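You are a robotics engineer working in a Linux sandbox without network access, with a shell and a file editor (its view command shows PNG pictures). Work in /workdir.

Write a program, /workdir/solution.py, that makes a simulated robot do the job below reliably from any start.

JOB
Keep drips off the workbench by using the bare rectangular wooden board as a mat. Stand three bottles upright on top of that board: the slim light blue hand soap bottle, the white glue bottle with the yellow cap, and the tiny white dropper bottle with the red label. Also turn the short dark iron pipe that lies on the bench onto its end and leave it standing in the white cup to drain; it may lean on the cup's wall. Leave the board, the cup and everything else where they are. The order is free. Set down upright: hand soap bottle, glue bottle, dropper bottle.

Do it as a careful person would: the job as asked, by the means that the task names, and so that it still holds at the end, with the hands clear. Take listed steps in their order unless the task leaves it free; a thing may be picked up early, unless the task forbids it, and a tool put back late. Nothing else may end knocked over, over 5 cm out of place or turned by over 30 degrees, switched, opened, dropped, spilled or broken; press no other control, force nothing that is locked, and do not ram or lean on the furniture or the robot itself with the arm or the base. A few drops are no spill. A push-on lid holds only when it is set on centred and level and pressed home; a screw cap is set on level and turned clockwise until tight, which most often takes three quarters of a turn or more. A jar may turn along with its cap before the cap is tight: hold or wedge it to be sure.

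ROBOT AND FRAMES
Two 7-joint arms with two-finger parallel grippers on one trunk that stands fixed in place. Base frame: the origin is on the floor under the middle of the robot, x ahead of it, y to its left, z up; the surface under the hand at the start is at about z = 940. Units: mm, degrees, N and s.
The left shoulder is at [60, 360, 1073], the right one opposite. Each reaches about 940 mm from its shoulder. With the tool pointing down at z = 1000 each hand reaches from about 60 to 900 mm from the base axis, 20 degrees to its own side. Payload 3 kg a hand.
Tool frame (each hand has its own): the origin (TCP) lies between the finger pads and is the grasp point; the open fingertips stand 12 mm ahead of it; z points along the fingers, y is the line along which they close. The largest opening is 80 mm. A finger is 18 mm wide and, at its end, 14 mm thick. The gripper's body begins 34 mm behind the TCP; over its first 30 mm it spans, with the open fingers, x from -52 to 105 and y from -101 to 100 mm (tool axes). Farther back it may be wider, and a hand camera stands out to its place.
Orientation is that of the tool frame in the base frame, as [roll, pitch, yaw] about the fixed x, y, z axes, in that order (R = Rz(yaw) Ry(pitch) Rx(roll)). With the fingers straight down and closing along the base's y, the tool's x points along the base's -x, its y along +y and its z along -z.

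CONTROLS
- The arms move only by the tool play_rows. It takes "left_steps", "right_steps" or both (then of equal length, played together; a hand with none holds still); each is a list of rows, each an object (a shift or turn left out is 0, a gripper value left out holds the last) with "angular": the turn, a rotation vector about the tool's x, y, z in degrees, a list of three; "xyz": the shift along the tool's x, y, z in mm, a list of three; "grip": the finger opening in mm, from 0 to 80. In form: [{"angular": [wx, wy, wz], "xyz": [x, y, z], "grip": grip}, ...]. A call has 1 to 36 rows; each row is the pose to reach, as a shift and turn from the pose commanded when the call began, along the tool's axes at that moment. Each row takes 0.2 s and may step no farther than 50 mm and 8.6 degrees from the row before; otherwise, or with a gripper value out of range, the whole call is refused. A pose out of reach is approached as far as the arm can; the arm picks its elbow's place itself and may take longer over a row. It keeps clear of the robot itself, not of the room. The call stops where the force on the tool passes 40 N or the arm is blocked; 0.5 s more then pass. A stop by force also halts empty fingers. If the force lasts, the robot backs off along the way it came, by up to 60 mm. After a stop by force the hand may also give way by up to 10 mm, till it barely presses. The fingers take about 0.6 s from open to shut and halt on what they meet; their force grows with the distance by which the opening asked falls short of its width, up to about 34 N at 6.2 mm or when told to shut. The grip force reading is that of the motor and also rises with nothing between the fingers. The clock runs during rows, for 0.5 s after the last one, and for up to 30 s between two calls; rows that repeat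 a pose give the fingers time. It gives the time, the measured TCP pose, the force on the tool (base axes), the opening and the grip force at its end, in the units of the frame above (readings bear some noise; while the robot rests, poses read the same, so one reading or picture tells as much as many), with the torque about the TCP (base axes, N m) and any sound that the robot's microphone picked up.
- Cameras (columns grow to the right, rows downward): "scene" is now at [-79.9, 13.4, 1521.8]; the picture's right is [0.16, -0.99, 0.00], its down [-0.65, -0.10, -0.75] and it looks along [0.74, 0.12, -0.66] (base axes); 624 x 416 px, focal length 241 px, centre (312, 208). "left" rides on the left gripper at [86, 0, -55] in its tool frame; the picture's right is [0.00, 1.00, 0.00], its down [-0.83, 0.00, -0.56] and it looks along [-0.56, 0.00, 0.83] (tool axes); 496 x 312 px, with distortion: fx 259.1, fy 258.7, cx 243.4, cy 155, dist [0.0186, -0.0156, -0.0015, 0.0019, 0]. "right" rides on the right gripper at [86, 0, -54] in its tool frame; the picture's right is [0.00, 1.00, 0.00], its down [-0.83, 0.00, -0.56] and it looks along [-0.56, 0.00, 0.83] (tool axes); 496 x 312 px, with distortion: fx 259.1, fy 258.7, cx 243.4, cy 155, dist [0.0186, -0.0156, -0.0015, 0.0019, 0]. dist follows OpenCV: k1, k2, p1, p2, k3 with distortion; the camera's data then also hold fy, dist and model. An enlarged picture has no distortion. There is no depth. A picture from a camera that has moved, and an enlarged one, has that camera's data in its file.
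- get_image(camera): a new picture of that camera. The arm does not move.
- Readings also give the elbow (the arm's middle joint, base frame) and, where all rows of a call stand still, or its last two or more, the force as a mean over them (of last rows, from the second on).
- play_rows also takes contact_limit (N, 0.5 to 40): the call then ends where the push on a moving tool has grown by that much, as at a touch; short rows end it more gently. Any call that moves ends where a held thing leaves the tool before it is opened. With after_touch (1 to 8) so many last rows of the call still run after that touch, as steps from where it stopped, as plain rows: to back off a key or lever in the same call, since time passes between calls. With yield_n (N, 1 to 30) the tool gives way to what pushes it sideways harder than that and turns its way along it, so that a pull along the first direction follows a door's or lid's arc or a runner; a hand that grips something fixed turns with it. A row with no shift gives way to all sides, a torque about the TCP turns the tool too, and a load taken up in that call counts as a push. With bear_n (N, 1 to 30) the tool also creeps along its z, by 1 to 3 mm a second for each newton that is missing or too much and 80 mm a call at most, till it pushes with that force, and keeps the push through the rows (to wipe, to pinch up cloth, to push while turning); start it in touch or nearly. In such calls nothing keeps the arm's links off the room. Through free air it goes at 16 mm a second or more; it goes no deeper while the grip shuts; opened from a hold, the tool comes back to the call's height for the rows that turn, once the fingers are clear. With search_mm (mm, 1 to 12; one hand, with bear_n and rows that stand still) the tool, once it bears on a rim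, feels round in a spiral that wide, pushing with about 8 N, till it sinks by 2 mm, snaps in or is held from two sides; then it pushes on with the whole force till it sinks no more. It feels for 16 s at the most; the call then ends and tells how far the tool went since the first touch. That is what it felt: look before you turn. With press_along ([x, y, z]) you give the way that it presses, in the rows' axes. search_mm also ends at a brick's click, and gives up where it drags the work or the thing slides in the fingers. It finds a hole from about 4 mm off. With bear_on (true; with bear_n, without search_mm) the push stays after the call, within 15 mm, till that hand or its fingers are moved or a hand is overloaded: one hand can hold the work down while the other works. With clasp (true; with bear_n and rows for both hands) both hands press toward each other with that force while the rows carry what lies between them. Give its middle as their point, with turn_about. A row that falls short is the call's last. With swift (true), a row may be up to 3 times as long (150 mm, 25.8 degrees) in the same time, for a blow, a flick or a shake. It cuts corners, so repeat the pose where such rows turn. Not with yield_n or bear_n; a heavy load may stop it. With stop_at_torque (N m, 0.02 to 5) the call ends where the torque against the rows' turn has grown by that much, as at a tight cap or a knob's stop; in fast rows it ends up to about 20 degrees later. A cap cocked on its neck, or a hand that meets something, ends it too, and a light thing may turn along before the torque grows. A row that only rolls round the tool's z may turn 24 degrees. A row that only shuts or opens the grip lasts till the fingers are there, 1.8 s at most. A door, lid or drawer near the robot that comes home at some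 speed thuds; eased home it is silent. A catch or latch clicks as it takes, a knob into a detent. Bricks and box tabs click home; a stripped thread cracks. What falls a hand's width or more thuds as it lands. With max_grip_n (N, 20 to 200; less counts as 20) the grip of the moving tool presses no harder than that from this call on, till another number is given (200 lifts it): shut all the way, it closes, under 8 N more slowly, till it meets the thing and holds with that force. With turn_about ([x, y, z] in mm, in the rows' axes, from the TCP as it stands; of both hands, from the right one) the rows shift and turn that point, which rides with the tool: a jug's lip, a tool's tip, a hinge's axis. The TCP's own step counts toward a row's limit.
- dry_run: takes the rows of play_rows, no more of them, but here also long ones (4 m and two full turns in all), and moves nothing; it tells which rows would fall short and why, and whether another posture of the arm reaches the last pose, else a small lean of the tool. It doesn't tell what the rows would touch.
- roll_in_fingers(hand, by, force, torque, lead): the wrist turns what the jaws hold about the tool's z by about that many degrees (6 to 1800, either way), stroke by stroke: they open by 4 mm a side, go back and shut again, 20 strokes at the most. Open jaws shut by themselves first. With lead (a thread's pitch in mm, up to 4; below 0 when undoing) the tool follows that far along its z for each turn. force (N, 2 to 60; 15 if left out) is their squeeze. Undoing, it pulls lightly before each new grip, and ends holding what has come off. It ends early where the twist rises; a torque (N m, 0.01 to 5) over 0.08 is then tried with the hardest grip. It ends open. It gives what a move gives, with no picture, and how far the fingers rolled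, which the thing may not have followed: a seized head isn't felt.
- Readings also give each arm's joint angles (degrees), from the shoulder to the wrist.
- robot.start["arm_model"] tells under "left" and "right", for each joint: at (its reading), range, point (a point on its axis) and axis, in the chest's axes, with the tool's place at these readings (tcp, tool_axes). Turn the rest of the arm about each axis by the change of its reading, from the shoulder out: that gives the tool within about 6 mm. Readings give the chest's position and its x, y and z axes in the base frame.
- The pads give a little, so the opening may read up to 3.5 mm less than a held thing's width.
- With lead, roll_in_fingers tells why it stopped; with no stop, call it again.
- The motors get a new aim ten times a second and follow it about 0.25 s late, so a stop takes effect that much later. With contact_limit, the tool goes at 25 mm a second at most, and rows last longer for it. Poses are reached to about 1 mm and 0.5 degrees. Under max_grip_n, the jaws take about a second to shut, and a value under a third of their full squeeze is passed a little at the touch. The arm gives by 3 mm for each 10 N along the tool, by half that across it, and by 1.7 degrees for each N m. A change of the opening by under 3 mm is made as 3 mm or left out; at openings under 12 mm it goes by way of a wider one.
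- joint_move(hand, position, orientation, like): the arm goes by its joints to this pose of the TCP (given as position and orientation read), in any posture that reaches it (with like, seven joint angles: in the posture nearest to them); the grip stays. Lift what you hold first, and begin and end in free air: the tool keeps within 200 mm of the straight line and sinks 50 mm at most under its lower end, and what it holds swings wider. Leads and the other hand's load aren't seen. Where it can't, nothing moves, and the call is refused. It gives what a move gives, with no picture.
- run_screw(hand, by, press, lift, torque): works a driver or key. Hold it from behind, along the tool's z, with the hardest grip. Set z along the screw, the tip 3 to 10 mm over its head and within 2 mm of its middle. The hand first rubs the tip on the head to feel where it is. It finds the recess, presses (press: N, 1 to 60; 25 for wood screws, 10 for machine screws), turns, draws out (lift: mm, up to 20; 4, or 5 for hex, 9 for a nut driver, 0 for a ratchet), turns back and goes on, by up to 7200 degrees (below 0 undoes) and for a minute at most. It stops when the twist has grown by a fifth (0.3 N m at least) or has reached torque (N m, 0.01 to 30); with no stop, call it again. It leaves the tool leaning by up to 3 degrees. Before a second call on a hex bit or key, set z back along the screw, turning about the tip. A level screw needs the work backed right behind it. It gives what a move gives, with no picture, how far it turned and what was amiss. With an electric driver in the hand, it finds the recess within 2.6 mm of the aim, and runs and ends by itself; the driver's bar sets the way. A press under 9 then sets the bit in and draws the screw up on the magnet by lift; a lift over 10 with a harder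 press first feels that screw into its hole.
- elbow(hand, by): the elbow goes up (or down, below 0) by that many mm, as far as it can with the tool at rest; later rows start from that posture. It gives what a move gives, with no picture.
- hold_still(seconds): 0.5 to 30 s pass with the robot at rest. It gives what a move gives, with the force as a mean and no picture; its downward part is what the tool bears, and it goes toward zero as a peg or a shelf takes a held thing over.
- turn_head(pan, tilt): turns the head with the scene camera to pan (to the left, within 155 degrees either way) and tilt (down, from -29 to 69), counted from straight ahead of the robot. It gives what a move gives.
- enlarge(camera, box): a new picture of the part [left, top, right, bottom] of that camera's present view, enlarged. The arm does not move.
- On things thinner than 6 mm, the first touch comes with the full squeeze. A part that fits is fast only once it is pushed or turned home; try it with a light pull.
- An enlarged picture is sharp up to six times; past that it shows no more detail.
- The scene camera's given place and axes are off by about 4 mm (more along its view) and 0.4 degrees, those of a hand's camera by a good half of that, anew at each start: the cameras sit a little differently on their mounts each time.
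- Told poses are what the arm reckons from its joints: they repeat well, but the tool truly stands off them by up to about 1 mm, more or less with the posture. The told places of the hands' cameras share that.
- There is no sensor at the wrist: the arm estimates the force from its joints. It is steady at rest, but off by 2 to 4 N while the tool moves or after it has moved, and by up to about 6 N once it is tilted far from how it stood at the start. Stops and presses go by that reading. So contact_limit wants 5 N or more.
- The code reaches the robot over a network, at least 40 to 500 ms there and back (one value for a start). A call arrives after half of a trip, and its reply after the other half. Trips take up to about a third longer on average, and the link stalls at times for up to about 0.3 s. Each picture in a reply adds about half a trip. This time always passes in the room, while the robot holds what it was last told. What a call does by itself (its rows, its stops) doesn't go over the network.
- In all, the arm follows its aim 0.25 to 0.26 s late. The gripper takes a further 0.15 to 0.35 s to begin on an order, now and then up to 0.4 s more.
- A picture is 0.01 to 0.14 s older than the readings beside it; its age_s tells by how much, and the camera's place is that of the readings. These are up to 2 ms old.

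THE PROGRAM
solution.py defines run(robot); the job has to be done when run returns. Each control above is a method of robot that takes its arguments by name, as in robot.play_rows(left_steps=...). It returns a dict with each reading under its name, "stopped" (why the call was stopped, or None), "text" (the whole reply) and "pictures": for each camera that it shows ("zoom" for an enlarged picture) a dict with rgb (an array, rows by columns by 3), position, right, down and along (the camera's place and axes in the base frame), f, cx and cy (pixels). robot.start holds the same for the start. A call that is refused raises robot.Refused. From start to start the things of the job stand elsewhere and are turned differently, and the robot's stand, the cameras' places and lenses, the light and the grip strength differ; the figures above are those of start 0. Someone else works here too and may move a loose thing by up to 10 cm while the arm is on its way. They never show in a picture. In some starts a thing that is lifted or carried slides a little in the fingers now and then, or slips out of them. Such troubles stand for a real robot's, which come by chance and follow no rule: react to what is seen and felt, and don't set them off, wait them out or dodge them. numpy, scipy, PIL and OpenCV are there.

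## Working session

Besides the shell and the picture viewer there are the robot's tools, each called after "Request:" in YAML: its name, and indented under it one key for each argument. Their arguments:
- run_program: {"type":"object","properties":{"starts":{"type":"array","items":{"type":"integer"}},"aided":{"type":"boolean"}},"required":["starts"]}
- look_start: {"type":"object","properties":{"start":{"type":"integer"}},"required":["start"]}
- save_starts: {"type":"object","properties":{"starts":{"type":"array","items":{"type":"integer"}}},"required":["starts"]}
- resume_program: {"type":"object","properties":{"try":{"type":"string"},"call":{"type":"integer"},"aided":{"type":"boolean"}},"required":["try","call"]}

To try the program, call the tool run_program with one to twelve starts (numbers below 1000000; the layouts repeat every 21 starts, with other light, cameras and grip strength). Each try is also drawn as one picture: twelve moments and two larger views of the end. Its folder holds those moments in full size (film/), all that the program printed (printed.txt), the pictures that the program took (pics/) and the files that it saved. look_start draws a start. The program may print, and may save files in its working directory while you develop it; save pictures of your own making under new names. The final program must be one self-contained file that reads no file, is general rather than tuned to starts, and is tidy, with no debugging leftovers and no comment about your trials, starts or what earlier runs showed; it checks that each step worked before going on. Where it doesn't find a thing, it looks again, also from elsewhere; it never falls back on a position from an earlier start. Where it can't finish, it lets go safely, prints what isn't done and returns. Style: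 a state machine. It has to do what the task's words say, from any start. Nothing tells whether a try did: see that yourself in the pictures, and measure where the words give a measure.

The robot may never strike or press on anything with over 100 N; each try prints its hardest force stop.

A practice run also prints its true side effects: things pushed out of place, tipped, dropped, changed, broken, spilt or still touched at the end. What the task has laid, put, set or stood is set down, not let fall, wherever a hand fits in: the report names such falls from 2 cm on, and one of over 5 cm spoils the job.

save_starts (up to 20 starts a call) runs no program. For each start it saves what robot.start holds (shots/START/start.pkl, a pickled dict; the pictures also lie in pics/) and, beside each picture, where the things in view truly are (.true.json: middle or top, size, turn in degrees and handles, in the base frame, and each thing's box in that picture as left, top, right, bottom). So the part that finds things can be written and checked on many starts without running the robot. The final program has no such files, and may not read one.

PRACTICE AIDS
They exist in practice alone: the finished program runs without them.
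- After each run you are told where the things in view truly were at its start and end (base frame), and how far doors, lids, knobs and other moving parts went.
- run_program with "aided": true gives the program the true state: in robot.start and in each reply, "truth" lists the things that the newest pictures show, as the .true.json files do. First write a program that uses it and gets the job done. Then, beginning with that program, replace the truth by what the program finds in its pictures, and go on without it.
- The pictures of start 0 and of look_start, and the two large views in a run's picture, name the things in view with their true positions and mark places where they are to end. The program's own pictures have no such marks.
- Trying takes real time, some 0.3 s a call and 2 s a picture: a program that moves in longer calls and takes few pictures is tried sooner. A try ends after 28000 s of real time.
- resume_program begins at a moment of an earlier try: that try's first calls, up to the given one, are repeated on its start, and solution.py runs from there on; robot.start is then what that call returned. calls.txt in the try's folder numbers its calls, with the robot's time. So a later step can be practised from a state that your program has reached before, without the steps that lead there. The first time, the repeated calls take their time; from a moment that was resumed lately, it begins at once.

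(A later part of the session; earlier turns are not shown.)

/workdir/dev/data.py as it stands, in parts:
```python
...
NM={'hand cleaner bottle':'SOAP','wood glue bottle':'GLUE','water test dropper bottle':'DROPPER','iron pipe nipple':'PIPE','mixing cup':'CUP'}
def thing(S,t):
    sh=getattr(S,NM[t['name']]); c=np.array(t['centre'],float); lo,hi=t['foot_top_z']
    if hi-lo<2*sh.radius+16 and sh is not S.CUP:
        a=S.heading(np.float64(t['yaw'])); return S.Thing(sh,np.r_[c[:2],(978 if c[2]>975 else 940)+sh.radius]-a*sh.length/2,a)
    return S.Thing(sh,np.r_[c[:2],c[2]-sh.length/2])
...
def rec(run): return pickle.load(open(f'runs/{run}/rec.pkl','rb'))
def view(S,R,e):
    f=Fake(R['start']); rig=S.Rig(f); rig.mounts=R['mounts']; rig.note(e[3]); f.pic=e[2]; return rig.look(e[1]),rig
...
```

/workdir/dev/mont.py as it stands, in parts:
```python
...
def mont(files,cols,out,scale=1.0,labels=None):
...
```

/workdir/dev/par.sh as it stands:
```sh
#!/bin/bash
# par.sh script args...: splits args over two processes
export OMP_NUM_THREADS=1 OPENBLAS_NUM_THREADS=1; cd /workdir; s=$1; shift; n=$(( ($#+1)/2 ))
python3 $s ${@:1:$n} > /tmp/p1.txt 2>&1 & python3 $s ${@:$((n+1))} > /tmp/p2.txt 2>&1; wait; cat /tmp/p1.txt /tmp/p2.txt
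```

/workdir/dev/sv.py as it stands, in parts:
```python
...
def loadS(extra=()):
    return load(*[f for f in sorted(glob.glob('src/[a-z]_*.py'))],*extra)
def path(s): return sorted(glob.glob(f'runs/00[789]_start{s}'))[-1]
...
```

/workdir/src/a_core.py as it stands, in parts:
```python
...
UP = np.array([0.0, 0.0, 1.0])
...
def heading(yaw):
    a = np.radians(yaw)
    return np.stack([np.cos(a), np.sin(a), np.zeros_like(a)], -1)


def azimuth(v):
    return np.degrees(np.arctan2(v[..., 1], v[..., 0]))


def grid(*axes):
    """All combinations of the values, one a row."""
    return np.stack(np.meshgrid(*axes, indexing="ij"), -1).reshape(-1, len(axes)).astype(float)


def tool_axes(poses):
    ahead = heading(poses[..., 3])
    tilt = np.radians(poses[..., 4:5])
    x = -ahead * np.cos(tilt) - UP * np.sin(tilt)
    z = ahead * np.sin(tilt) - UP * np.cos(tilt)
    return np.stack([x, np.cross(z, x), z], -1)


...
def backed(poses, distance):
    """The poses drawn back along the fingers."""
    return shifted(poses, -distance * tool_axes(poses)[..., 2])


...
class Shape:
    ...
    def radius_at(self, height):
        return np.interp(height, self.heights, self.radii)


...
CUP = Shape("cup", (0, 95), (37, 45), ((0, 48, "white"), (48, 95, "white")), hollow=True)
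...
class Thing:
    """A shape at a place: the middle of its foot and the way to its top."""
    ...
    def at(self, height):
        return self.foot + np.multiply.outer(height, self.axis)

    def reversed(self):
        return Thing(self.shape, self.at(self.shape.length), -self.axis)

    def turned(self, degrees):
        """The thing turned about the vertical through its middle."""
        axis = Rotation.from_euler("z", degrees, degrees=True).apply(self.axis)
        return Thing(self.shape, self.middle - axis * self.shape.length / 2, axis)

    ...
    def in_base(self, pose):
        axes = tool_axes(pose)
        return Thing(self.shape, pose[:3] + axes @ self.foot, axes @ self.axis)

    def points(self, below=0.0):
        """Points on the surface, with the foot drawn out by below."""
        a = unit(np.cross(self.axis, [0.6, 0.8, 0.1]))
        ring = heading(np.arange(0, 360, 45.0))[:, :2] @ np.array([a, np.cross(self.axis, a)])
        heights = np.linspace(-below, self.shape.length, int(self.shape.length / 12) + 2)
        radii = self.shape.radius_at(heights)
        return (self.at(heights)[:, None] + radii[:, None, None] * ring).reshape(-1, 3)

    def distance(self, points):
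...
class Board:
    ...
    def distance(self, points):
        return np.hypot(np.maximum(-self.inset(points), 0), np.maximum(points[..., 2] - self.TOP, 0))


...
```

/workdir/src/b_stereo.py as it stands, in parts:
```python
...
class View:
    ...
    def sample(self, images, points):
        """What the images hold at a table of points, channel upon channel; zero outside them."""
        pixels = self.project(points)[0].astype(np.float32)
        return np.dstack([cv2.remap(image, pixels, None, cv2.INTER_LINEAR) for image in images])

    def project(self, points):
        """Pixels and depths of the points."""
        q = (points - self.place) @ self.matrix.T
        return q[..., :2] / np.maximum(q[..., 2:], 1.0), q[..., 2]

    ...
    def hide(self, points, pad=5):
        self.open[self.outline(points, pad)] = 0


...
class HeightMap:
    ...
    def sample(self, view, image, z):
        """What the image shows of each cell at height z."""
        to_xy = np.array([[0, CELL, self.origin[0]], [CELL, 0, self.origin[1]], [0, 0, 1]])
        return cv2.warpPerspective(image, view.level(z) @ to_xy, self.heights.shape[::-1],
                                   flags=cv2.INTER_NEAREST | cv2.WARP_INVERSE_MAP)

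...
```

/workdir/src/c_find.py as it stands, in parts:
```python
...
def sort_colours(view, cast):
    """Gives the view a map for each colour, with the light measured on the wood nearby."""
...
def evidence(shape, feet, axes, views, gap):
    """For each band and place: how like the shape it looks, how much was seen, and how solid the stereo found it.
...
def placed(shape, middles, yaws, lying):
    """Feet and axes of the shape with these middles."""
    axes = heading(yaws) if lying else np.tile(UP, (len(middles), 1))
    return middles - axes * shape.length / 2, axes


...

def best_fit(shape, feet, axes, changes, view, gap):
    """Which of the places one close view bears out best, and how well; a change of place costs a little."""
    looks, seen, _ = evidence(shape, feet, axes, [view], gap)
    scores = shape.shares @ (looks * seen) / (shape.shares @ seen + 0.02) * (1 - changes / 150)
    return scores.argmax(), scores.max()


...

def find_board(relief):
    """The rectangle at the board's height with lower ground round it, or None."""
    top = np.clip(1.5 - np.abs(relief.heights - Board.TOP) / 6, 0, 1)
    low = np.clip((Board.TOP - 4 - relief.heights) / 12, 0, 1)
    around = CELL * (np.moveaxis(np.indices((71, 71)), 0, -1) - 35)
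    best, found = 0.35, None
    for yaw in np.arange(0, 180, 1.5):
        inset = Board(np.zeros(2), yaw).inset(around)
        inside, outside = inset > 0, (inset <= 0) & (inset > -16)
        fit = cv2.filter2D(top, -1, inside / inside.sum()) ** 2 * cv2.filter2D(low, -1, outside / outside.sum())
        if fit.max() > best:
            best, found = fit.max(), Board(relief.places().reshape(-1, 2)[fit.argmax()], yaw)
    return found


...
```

View /workdir/dev/m1.png

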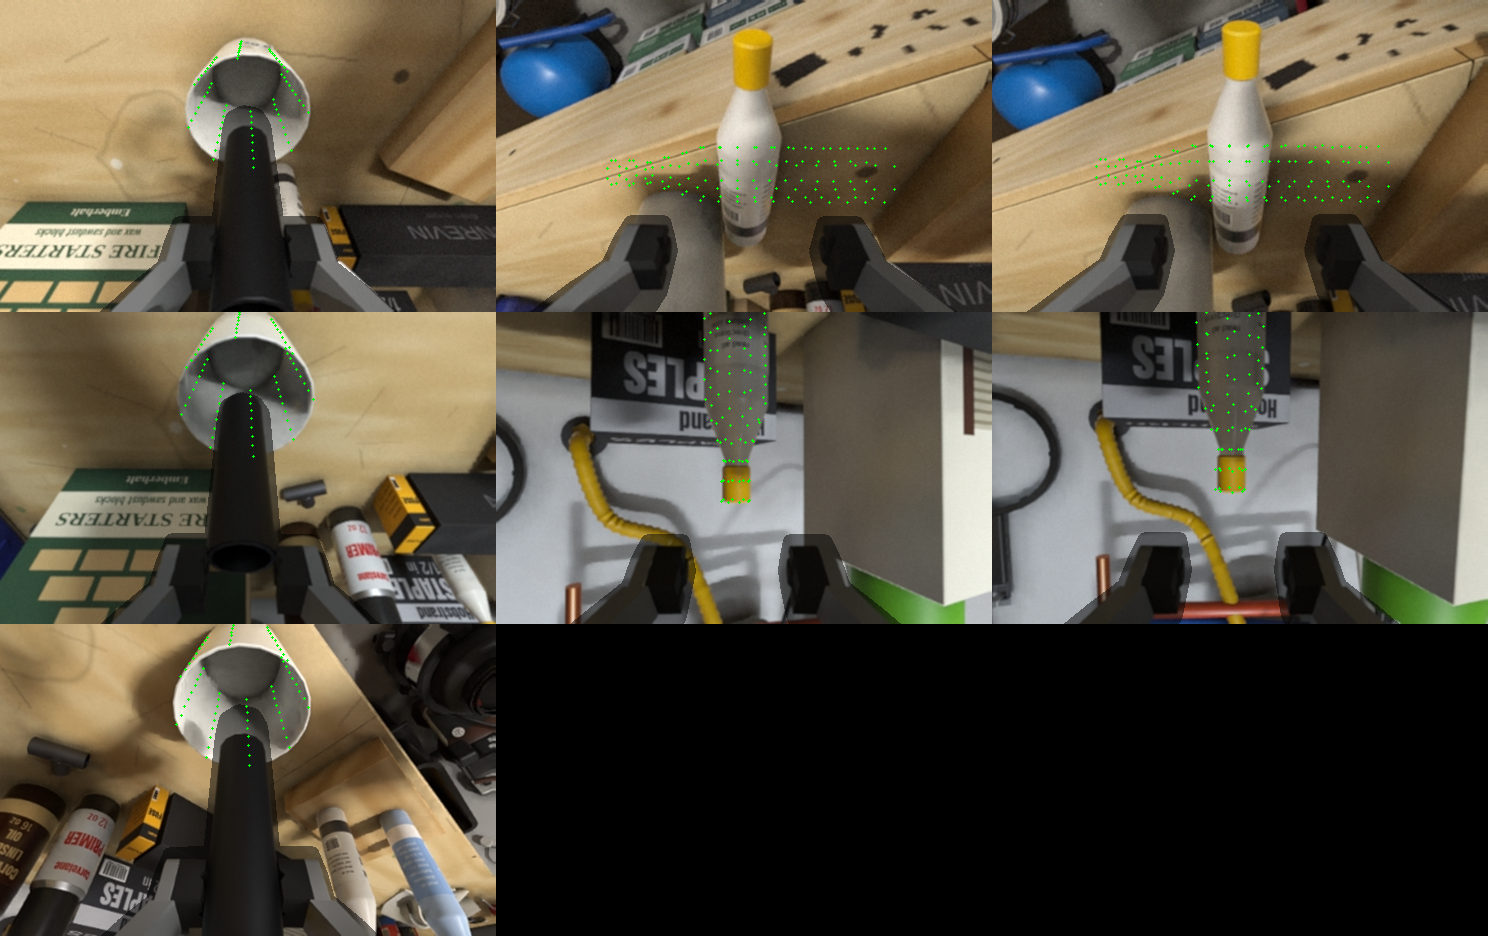

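```bash
cd /workdir; python3 dev/brief.py 010 011_start22 011_start34 2>&1 | grep -v "SEEN\|dry" | cut -c1-120
```

```text
== 010_start0
 MOVED fire starter block [835, -513, 1004] -> [835, -446, 1004] yaw -90 -90 tilt 0 in survey {'left': array([ 660.1, 19
 MOVED fire starter block [835, -446, 1004] -> [835, -513, 1004] yaw -90 -90 tilt 0 in survey {'left': array([ 660.1, 19
 MOVED fire starter block [835, -513, 1004] -> [835, -446, 1004] yaw -90 -90 tilt 0 in survey {'left': array([ 660.1, 19
 MOVED fire starter block [835, -446, 1004] -> [835, -513, 1004] yaw -90 -90 tilt 0 in survey {'left': array([ 660.1, 19
 MOVED fire starter block [835, -513, 1004] -> [835, -446, 1004] yaw -90 -90 tilt 0 in survey {'left': array([ 660.8, 10
 MOVED fire starter block [835, -446, 1004] -> [835, -513, 1004] yaw -90 -90 tilt 0 in survey {'left': array([ 660.8, 10
 MOVED fire starter block [835, -513, 1004] -> [835, -446, 1004] yaw -90 -90 tilt 0 in survey {'left': array([ 660.8, 10
 MOVED fire starter block [835, -446, 1004] -> [835, -513, 1004] yaw -90 -90 tilt 0 in survey {'left': array([ 660.8, 10
     carry off [-10, 1, 21] tilt 0 fresh w 25.6 > 0.0
 SETBACK stopped in row 3 (left hand): the held thing left the tool; the commanded pose is now the measured one
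 MOVED fire starter block [835, -513, 1004] -> [835, -446, 1004] yaw -90 -90 tilt 0 in survey {'left': array([ 659.6, 19
 MOVED fire starter block [835, -446, 1004] -> [835, -513, 1004] yaw -90 -90 tilt 0 in survey {'left': array([ 659.6, 19
 MOVED fire starter block [835, -513, 1004] -> [835, -446, 1004] yaw -90 -90 tilt 0 in survey {'left': array([ 660.8, 10
 MOVED fire starter block [835, -446, 1004] -> [835, -513, 1004] yaw -90 -90 tilt 0 in survey {'left': array([ 660.8, 10
 MOVED fire starter block [835, -513, 1004] -> [835, -446, 1004] yaw -90 -90 tilt 0 in survey {'left': array([ 660.8, 10
 MOVED fire starter block [835, -446, 1004] -> [835, -513, 1004] yaw -90 -90 tilt 0 in survey {'left': array([ 660.8, 10
     carry off [-29, -27, 28] tilt 122 fresh w 25.6 > 0.0
 SETBACK stopped in row 11 (left hand): the held thing left the tool; the commanded pose is now the measured one
 MOVED fire starter block [835, -513, 1004] -> [835, -446, 1004] yaw -90 -90 tilt 0 in survey {'left': array([ 660.1, 20
 MOVED fire starter block [835, -446, 1004] -> [835, -513, 1004] yaw -90 -90 tilt 0 in survey {'left': array([ 660.1, 20
 MOVED fire starter block [835, -513, 1004] -> [835, -446, 1004] yaw -90 -90 tilt 0 in survey {'left': array([ 659 , 98.
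 MOVED fire starter block [835, -446, 1004] -> [835, -513, 1004] yaw -90 -90 tilt 0 in survey {'left': array([ 659 , 98.
 MOVED fire starter block [835, -513, 1004] -> [835, -446, 1004] yaw -90 -90 tilt 0 in survey {'left': array([ 659 , 98.
 MOVED fire starter block [835, -446, 1004] -> [835, -513, 1004] yaw -90 -90 tilt 0 in survey {'left': array([ 659 , 98.
     carry off [-1, 4, 21] tilt 6 fresh w 22.4 > 13.1
     release off [-2, 8, 21] tilt 0 fresh w 13.1 > 48.0
 MOVED fire starter block [835, -513, 1004] -> [835, -446, 1004] yaw -90 -90 tilt 0 in survey {'left': array([ 659.8, 19
 MOVED fire starter block [835, -446, 1004] -> [835, -513, 1004] yaw -90 -90 tilt 0 in survey {'left': array([ 659.8, 19
 MOVED fire starter block [835, -513, 1004] -> [835, -446, 1004] yaw -90 -90 tilt 0 in survey {'left': array([ 660.8, 98
 MOVED fire starter block [835, -446, 1004] -> [835, -513, 1004] yaw -90 -90 tilt 0 in survey {'left': array([ 660.8, 98
 MOVED fire starter block [835, -513, 1004] -> [835, -446, 1004] yaw -90 -90 tilt 0 in survey {'left': array([ 660.8, 98
 MOVED fire starter block [835, -446, 1004] -> [835, -513, 1004] yaw -90 -90 tilt 0 in survey {'left': array([ 660.8, 98
 MOVED fire starter block [835, -513, 1004] -> [835, -446, 1004] yaw -90 -90 tilt 0 in survey {'left': array([ 659.6, 99
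 MOVED fire starter block [835, -446, 1004] -> [835, -513, 1004] yaw -90 -90 tilt 0 in survey {'left': array([ 659.6, 99
     carry off [13, 1, 16] tilt 0 fresh w 20.5 > 16.6
 MOVED drain auger box [801, -36, 982] -> [796, -51, 982] yaw -90 -84 tilt 0 in carry {'left': array([ 811.5, 151.6, 112
 MOVED fuse pack [801, -194, 982] -> [803, -204, 982] yaw -90 -84 tilt 0 in carry {'left': array([ 811.5, 151.6, 1128.1,
     carry off [8, 4, 22] tilt 8 fresh w 16.6 > 15.7
     release off [1, 8, 31] tilt 0 fresh w 15.4 > 49.6
 MOVED fire starter block [835, -513, 1004] -> [835, -446, 1004] yaw -90 -90 tilt 0 in survey {'left': array([ 659.1, 19
 MOVED fire starter block [835, -446, 1004] -> [835, -513, 1004] yaw -90 -90 tilt 0 in survey {'left': array([ 659.1, 19
 MOVED fire starter block [835, -513, 1004] -> [835, -446, 1004] yaw -90 -90 tilt 0 in survey {'left': array([ 660.3, 10
 MOVED fire starter block [835, -446, 1004] -> [835, -513, 1004] yaw -90 -90 tilt 0 in survey {'left': array([ 660.3, 10
 MOVED fire starter block [835, -513, 1004] -> [835, -446, 1004] yaw -90 -90 tilt 0 in survey {'left': array([ 660.3, 10
 MOVED fire starter block [835, -446, 1004] -> [835, -513, 1004] yaw -90 -90 tilt 0 in survey {'left': array([ 660.3, 10
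 MOVED fire starter block [835, -513, 1004] -> [835, -446, 1004] yaw -90 -90 tilt 0 in survey {'left': array([ 659.8, 14
 MOVED fire starter block [835, -446, 1004] -> [835, -513, 1004] yaw -90 -90 tilt 0 in survey {'left': array([ 660.4, 25
 MOVED fire starter block [835, -513, 1004] -> [835, -446, 1004] yaw -90 -90 tilt 0 in survey {'left': array([ 659.9, 15
 MOVED fire starter block [835, -446, 1004] -> [835, -513, 1004] yaw -90 -90 tilt 0 in survey {'left': array([ 659.9, 15
 MOVED fire starter block [835, -513, 1004] -> [836, -582, 1004] yaw -90 -89 tilt 0 in survey {'left': array([ 659.9, 15
 MOVED fire starter block [836, -582, 1004] -> [835, -446, 1004] yaw -89 -90 tilt 0 in survey {'left': array([ 660.4, 54
 MOVED fire starter block [835, -446, 1004] -> [835, -513, 1004] yaw -90 -90 tilt 0 in survey {'left': array([ 660.4, 54
 MOVED fire starter block [835, -513, 1004] -> [836, -582, 1004] yaw -90 -89 tilt 0 in survey {'left': array([ 660.4, 54
 MOVED fire starter block [836, -582, 1004] -> [835, -446, 1004] yaw -89 -90 tilt 0 in survey {'left': array([ 660.4, 54
 MOVED fire starter block [835, -446, 1004] -> [835, -513, 1004] yaw -90 -90 tilt 0 in survey {'left': array([ 660.4, 54
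 MOVED fire starter block [835, -513, 1004] -> [836, -582, 1004] yaw -90 -89 tilt 0 in survey {'left': array([ 660.4, 54
 MOVED fire starter block [836, -582, 1004] -> [835, -513, 1004] yaw -89 -90 tilt 0 in survey {'left': array([ 659.5, 22
 MOVED fire starter block [835, -513, 1004] -> [835, -446, 1004] yaw -90 -90 tilt 0 in survey {'left': array([ 660.4, 12
 MOVED fire starter block [835, -446, 1004] -> [835, -513, 1004] yaw -90 -90 tilt 0 in survey {'left': array([ 660.4, 12
== 010_start4
     carry off [0, 0, 19] tilt 90 fresh w 26.1 > 25.0
 MOVED propane torch [930, 550, 1186] -> [931, 557, 1186] yaw -90 -93 tilt 2 in approach {'left': array([ 890 , 413.5, 1
 MOVED propane torch [930, 558, 1187] -> [934, 558, 1187] yaw -93 -91 tilt 2 in take {'left': array([ 890.5, 413.1, 1148
 SETBACK stopped in row 11 (left hand): the force on the tool changed by as much as was asked; the commanded pose now li
 MOVED propane torch [934, 558, 1187] -> [928, 564, 1187] yaw -91 -92 tilt 3 in withdraw {'left': array([ 913 , 390.8, 1
 MOVED propane torch [928, 564, 1187] -> [925, 552, 1186] yaw -92 -102 tilt 0 in withdraw {'left': array([ 890.4, 414.2,
 MOVED torch gas knob [904, 542, 1225] -> [898, 550, 1225] yaw None None tilt None in survey {'left': array([ 601.2, 199
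 MOVED torch gas knob [898, 550, 1225] -> [897, 555, 1225] yaw None None tilt None in approach {'left': array([ 890.8, 4
 SETBACK stopped in row 5 (left hand): the force on the tool changed by as much as was asked; the commanded pose now lie
 MOVED propane torch [925, 554, 1186] -> [924, 558, 1186] yaw -106 -106 tilt 1 in withdraw {'left': array([ 897.9, 406.2
== 011_start22
 PLAN iron end l [794 200 957 -95 -25] 19 -> [ 628 124 1025 -60 65] 6 66s
 MOVED iron pipe nipple [797, 234, 953] -> [797, 183, 953] yaw 84 85 tilt 18 in approach
 MOVED iron pipe nipple [797, 183, 953] -> [797, 178, 953] yaw 85 85 tilt 22 in approach
 SETBACK align the iron pipe is not where it was
 PLAN drop board l [ 734 144 1005 -30 0] 3 -> [ 616 -48 1043 -30 -0] 1 49s
     carry off [-2, -1, 26] tilt 3 w 22.7 > 11.8
 MOVED iron pipe nipple [794, 178, 953] -> [777, 180, 953] yaw 85 85 tilt 112 in carry
 PLAN iron end l [773 160 957 85 30] 15 -> [ 631 195 1010 -75 -60] 7 44s
     carry off [44, 3, 56] tilt 114 w 25.5 > 0.0
 SETBACK carry stopped in row 18 (left hand): the held thing left the tool; the commanded pose is now the
 PLAN iron end l [ 654 117 957 -156 -45] 9 -> [ 666 82 1025 -30 45] 4 39s
     carry off [-23, -12, 25] tilt 169 w 25.2 > 0.0
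 SETBACK carry stopped in row 5 (left hand): the held thing left the tool; the commanded pose is now the
 PLAN iron end l [ 651 128 957 -155 -45] 9 -> [ 662 82 1025 -30 45] 4 39s
     carry off [-21, 10, 53] tilt 111 w 25.2 > 0.0
 SETBACK carry stopped in row 16 (left hand): the held thing left the tool; the commanded pose is now the
 PLAN iron end l [ 656 90 957 -113 -25] 11 -> [ 628 124 1025 -60 65] 5 49s
 PLAN iron cup r [ 629 122 1021 -0 0] 2 -> [ 630 -364 1025 -0 -0] 12 34s
 PLAN glue board r [ 758 -320 1085 -15 0] 2 -> [ 708 -152 1123 -15 -0] 1 33s
     carry off [-2, 0, 35] tilt 0 w 23.8 > 14.3
     carry off [65, -29, 127] tilt 90 w 14.3 > 0.0
 SETBACK carry stopped in row 11 (right hand): the held thing left the tool; the commanded pose is now th
 PLAN glue board r [ 555 -269 959 -23 15] 5 -> [ 708 -153 1078 -90 -75] 3 34s
     carry off [5, 0, 34] tilt 90 w 33.6 > 0.0
 SETBACK carry stopped in row 5 (right hand): the held thing left the tool; the commanded pose is now the
 PLAN glue board r [ 556 -269 959 -22 10] 8 -> [ 708 -153 1078 -90 -80] 3 33s
 PLAN hand board l [ 722 296 1105 -15 10] 4 -> [ 677 -72 1143 -30 10] 4 30s
     carry off [5, 0, 25] tilt 1 w 20.4 > 15.1
== 011_start34
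 PLAN drop board l [ 789 113 1005 -30 10] 3 -> [ 615 45 1043 -30 10] 2 52s
 SETBACK align the dropper bottle is not where it was
 PLAN drop board l [ 789 113 1005 -45 30] 4 -> [ 615 45 1043 -30 30] 3 49s
 PLAN hand board l [ 734 259 1105 0 10] 2 -> [ 673 -77 1143 0 10] 3 52s
     carry off [7, 20, 68] tilt 0 w 20.7 > 0.0
 SETBACK carry stopped in row 5 (left hand): the held thing left the tool; the commanded pose is now the
 PLAN glue board r [ 937 -203 1085 150 -60] 9 -> [ 673 -77 1123 120 -60] 3 47s
 PLAN hand board l [ 731 229 1105 0 10] 2 -> [ 613 -15 1143 -15 10] 5 48s
 PLAN iron end l [700 161 956 -5 15] 13 -> [ 631 204 1025 75 -75] 7 50s
 PLAN iron cup r [ 631 198 1021 45 10] 2 -> [ 624 -284 1025 45 10] 14 28s
```

```bash
cd /workdir; cat > dev/ed.py <<'E'
def sub(f,a,b):
    f='src/'+f+'.py' if '/' not in f else f
    s=open(f).read(); assert s.count(a)==1,(f,a,s.count(a)); open(f,'w').write(s.replace(a,b))
def cut(f,a,b,new):
    f='src/'+f+'.py' if '/' not in f else f
    s=open(f).read(); i=s.index(a); j=s.index(b,i) if b else len(s); open(f,'w').write(s[:i]+new+s[j:])
E
PYTHONPATH=dev python3 - <<'E'
from ed import *
cut('c_find','def best_fit','def find_board','''def close_fits(thing, view, across, trials, gap):
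    """How well one view bears the thing out after each trial: a shift across the view, one along it and a turn."""
    shape = thing.shape
    middles = thing.middle + trials[:, :2] @ np.array([across, np.cross(across, UP)])
    feet, axes = placed(shape, middles, azimuth(thing.axis) + trials[:, 2], not thing.upright)
    looks, seen, _ = evidence(shape, feet, axes, [view], gap)
    return shape.shares @ (looks * seen) / (shape.shares @ seen + 0.02)


def seen_close(thing, view, across):
    """The thing as one close view shows it, corrected only across the view; None if it has been moved."""
    trials = grid(np.arange(-42, 43, 3), np.arange(-42, 43, 3), [0])
    fits = close_fits(thing, view, across, trials, 3.5)
    nearby = fits * (np.abs(trials) <= (9, 6, 0)).all(1)
    if nearby.max() < max(0.3, 0.75 * fits.max()):
        return None
    trials = trials[nearby.argmax()] + grid(np.arange(-3, 3.1, 0.5), (-2, 0, 2), [0] if thing.upright else np.arange(-6, 7, 1.5))
    shift, _, turn = trials[close_fits(thing, view, across, trials, 1.8).argmax()]
    return Thing(thing.shape, thing.foot + shift * across, thing.axis).turned(turn)


def cup_seen_close(cup, view):
    """The cup where one close view shows its white rim; None if it has been moved."""
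    shifts = grid(np.arange(-45, 46), np.arange(-45, 46), [0])
    inner, outer = (view.sample((view.colours["white"], view.tones),
                                cup.at(CUP.length) + shifts[:, None] + radius * heading(np.arange(0, 360, 10.0)))
                    for radius in (CUP.radius - 1.5, CUP.radius + 2))
    seen = (inner[..., 1] > 0.99) & (outer[..., 1] > 0.99)
    edge = inner[..., 0] * np.clip((inner - outer)[..., 3:] @ np.array([1, -0.5, -1]) / 2, 0, 1)
    fits = (edge * seen).sum(1) / np.maximum(seen.sum(1), 20)
    shift = shifts[fits.argmax()]
    cup_seen_close.dbg = fits.max(), fits[np.linalg.norm(shifts - shift, axis=1) > 12].max(), shift
    return Thing(CUP, cup.foot + shift) if fits.max() > 0.4 and np.linalg.norm(shift) < 12 else None


''')
E
cat > dev/looktest.py <<'E'
import sys; sys.path.insert(0,'dev')
from data import *
S=loadS(); np.set_printoptions(precision=1,suppress=True); ims=[]
def score(thing,v,across):
    tr=S.grid(np.arange(-42,43,3),np.arange(-42,43,3),[0]); f=S.close_fits(thing,v,across,tr,3.5); n=(f*(np.abs(tr)<=(9,6,0)).all(1)).max()
    return n,n/f.max()
for run in sys.argv[1:]:
    R=rec(run); E=R['rec']; out=run[4:]
    for i,e in enumerate(E):
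        cup=e[0]=='inspect' and len(e)>6 and e[6][1]=='cup'
        if e[0]!='align' and not cup: continue
        v,rig=view(S,R,e); S.sort_colours(v,R['casts'][e[1]]); pose=rig.poses[e[1]]
        th=[thing(S,t) for n,t in e[4].items() if n in NM and (n=='mixing cup')==cup]
        ahead=S.backed(pose,-70)[:3]; tr=min(th,key=lambda t:t.distance(ahead))
        if cup:
            v.hide(S.Thing(S.PIPE,e[6][2],e[6][3]).in_base(pose).points(24)); S.cup_seen_close(tr,v); d=S.cup_seen_close.dbg
            out+=f' |CUP {d[0]:.2f}/{d[1]:.2f} {d[2][:2]}'; continue
        ac=S.tool_axes(pose)[:,1]; al=np.cross(ac,S.UP)
        if not tr.upright: tr=max((tr,tr.reversed(),tr.turned(90),tr.turned(-90)),key=lambda t:score(t,v,ac)[0])
        f=lambda d: score(S.Thing(tr.shape,tr.foot+d,tr.axis),v,ac)
        sc=np.array([f(d*al) for d in (-3,0,3)]).min(0); t=S.seen_close(S.Thing(tr.shape,tr.foot+3*ac+3*al,tr.axis),v,ac)
        bad=[d for d in (25,40,70) for a in np.arange(0,360,45.) if S.seen_close(S.Thing(tr.shape,tr.foot+d*S.heading(a+S.azimuth(ac)),tr.axis),v,ac)]
        out+=f' |{tr.shape.name[:1]}{"" if tr.upright else "L"} {100*sc[0]:.0f} r{100*sc[1]:.0f} '+('NONE' if t is None else f'e{(t.middle-tr.middle)@ac:.1f}')+(f' bad{bad}' if bad else '')
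    print(out)
E
dev/par.sh dev/looktest.py 011_start{22,25,33,34}
```

```text
start22 |iL 43 r100 e0.0 |d 79 r100 e0.5 |iL 75 r100 e-1.0 bad[70] |iL 90 r100 e0.5 bad[70] |iL 89 r100 e-0.0 bad[70] |iL 45 r100 e0.5 |i 71 r100 e0.5 |CUP 0.83/0.25 [-4.  1.] |g 72 r100 e0.5 |gL 74 r100 e1.0 |gL 75 r100 e0.0 |h 78 r100 e0.5
start25 |iL 74 r100 e-0.5 bad[70] |iL 59 r100 e-0.0 |i 88 r100 e-0.0 |CUP 0.76/0.26 [-2.  0.] |d 81 r100 e0.5 |g 54 r87 e1.0 bad[25] |g 50 r82 e0.5 bad[25]
start33 |g 69 r100 e1.0 |d 44 r67 e0.5 bad[70] |iL 92 r100 e1.5 |iL 65 r98 e-0.0
start34 |d 66 r100 e-0.5 bad[25] |d 56 r85 e-0.5 bad[25] |h 74 r100 e-0.5 |g 56 r100 e-0.5 |h 68 r100 e-1.0 |iL 84 r100 e-1.0 |i 79 r100 e1.0 |CUP 0.85/0.30 [-1.  0.]
```

```bash
cd /workdir; PYTHONPATH=dev python3 - <<'E'
from ed import *
sub('c_find','''    trials = grid(np.arange(-42, 43, 3), np.arange(-42, 43, 3), [0])
''','''    trials = grid(np.arange(-75, 76, 3), np.arange(-75, 76, 3), [0])
''')
sub('c_find','(9, 6, 0)','(9, 9, 0)')
sub('c_find','''    inner, outer = (view.sample((view.colours["white"], view.tones),
                                cup.at(CUP.length) + shifts[:, None] + radius * heading(np.arange(0, 360, 10.0)))
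''','''    far_side = heading(azimuth(cup.foot - view.place) + np.arange(-120, 121, 6.0))
    inner, outer = (view.sample((view.colours["white"], view.tones), cup.at(CUP.length) + shifts[:, None] + radius * far_side)
''')
sub('dev/looktest.py','(9,6,0)','(9,9,0)')
E
dev/par.sh dev/looktest.py 011_start{22,25,33,34}
cat > dev/t7.py <<'E'
import sys; sys.path.insert(0,'dev')
from data import *
S=loadS(); ims=[]
for run in sys.argv[1:]:
    R=rec(run)
    for e in R['rec']:
        cup=e[0]=='inspect' and e[6][1]=='cup'
        if not cup and (e[0]!='align' or not e[6][0].startswith('drop')): continue
        v,rig=view(S,R,e); tr=thing(S,e[4]['mixing cup' if cup else 'water test dropper bottle'])
        im=cv2.resize(v.rgb[...,::-1].copy(),None,fx=3,fy=3,interpolation=cv2.INTER_CUBIC)
        for h in ([95] if cup else [0,10,19,60,80,90]):
            for q in v.project(tr.at(h)+tr.shape.radius_at(h)*S.heading(np.arange(0,360,20.)))[0]: cv2.circle(im,tuple(np.rint(q*3+1).astype(int)),1,(0,255,0),-1)
        c=(v.project(tr.at(70)[None])[0][0]*3).astype(int); y=max(c[1]-200,0); ims.append(im[y:y+450,c[0]-225:c[0]+225] if cup else im[y:y+450,c[0]-225:c[0]+225])
mont(ims[:8],4,'dev/m1.png',0.8)
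E
python3 dev/t7.py 011_start{22,25,33,34}
```

```text
start22 |iL 43 r100 e0.0 |d 79 r100 e0.5 |iL 75 r100 e-1.0 |iL 90 r100 e0.5 |iL 89 r100 e-0.0 |iL 45 r100 e0.5 |i 71 r100 e0.5 |CUP 0.82/0.22 [-3.  1.] |g 72 r100 e0.5 |gL 74 r100 e1.0 bad[25] |gL 75 r100 e0.0 bad[25] |h 78 r100 e0.5
start25 |iL 74 r100 e-0.5 |iL 59 r100 e-0.0 |i 88 r100 e-0.0 |CUP 0.81/0.23 [-1.  1.] |d 81 r100 e0.5 |g 54 r87 e1.0 bad[25] |g 52 r85 e1.5 bad[25]
start33 |g 69 r100 e1.0 |d 49 r75 e0.5 bad[25] |iL 92 r100 e1.5 |iL 66 r100 e-0.0
start34 |d 66 r100 e-0.5 bad[25] |d 64 r96 e-0.5 bad[25, 40] |h 74 r100 e-0.5 |g 56 r100 e-0.5 |h 68 r100 e-1.0 |iL 84 r100 e-1.0 |i 79 r100 e1.0 |CUP 0.82/0.25 [-1.  0.]
```

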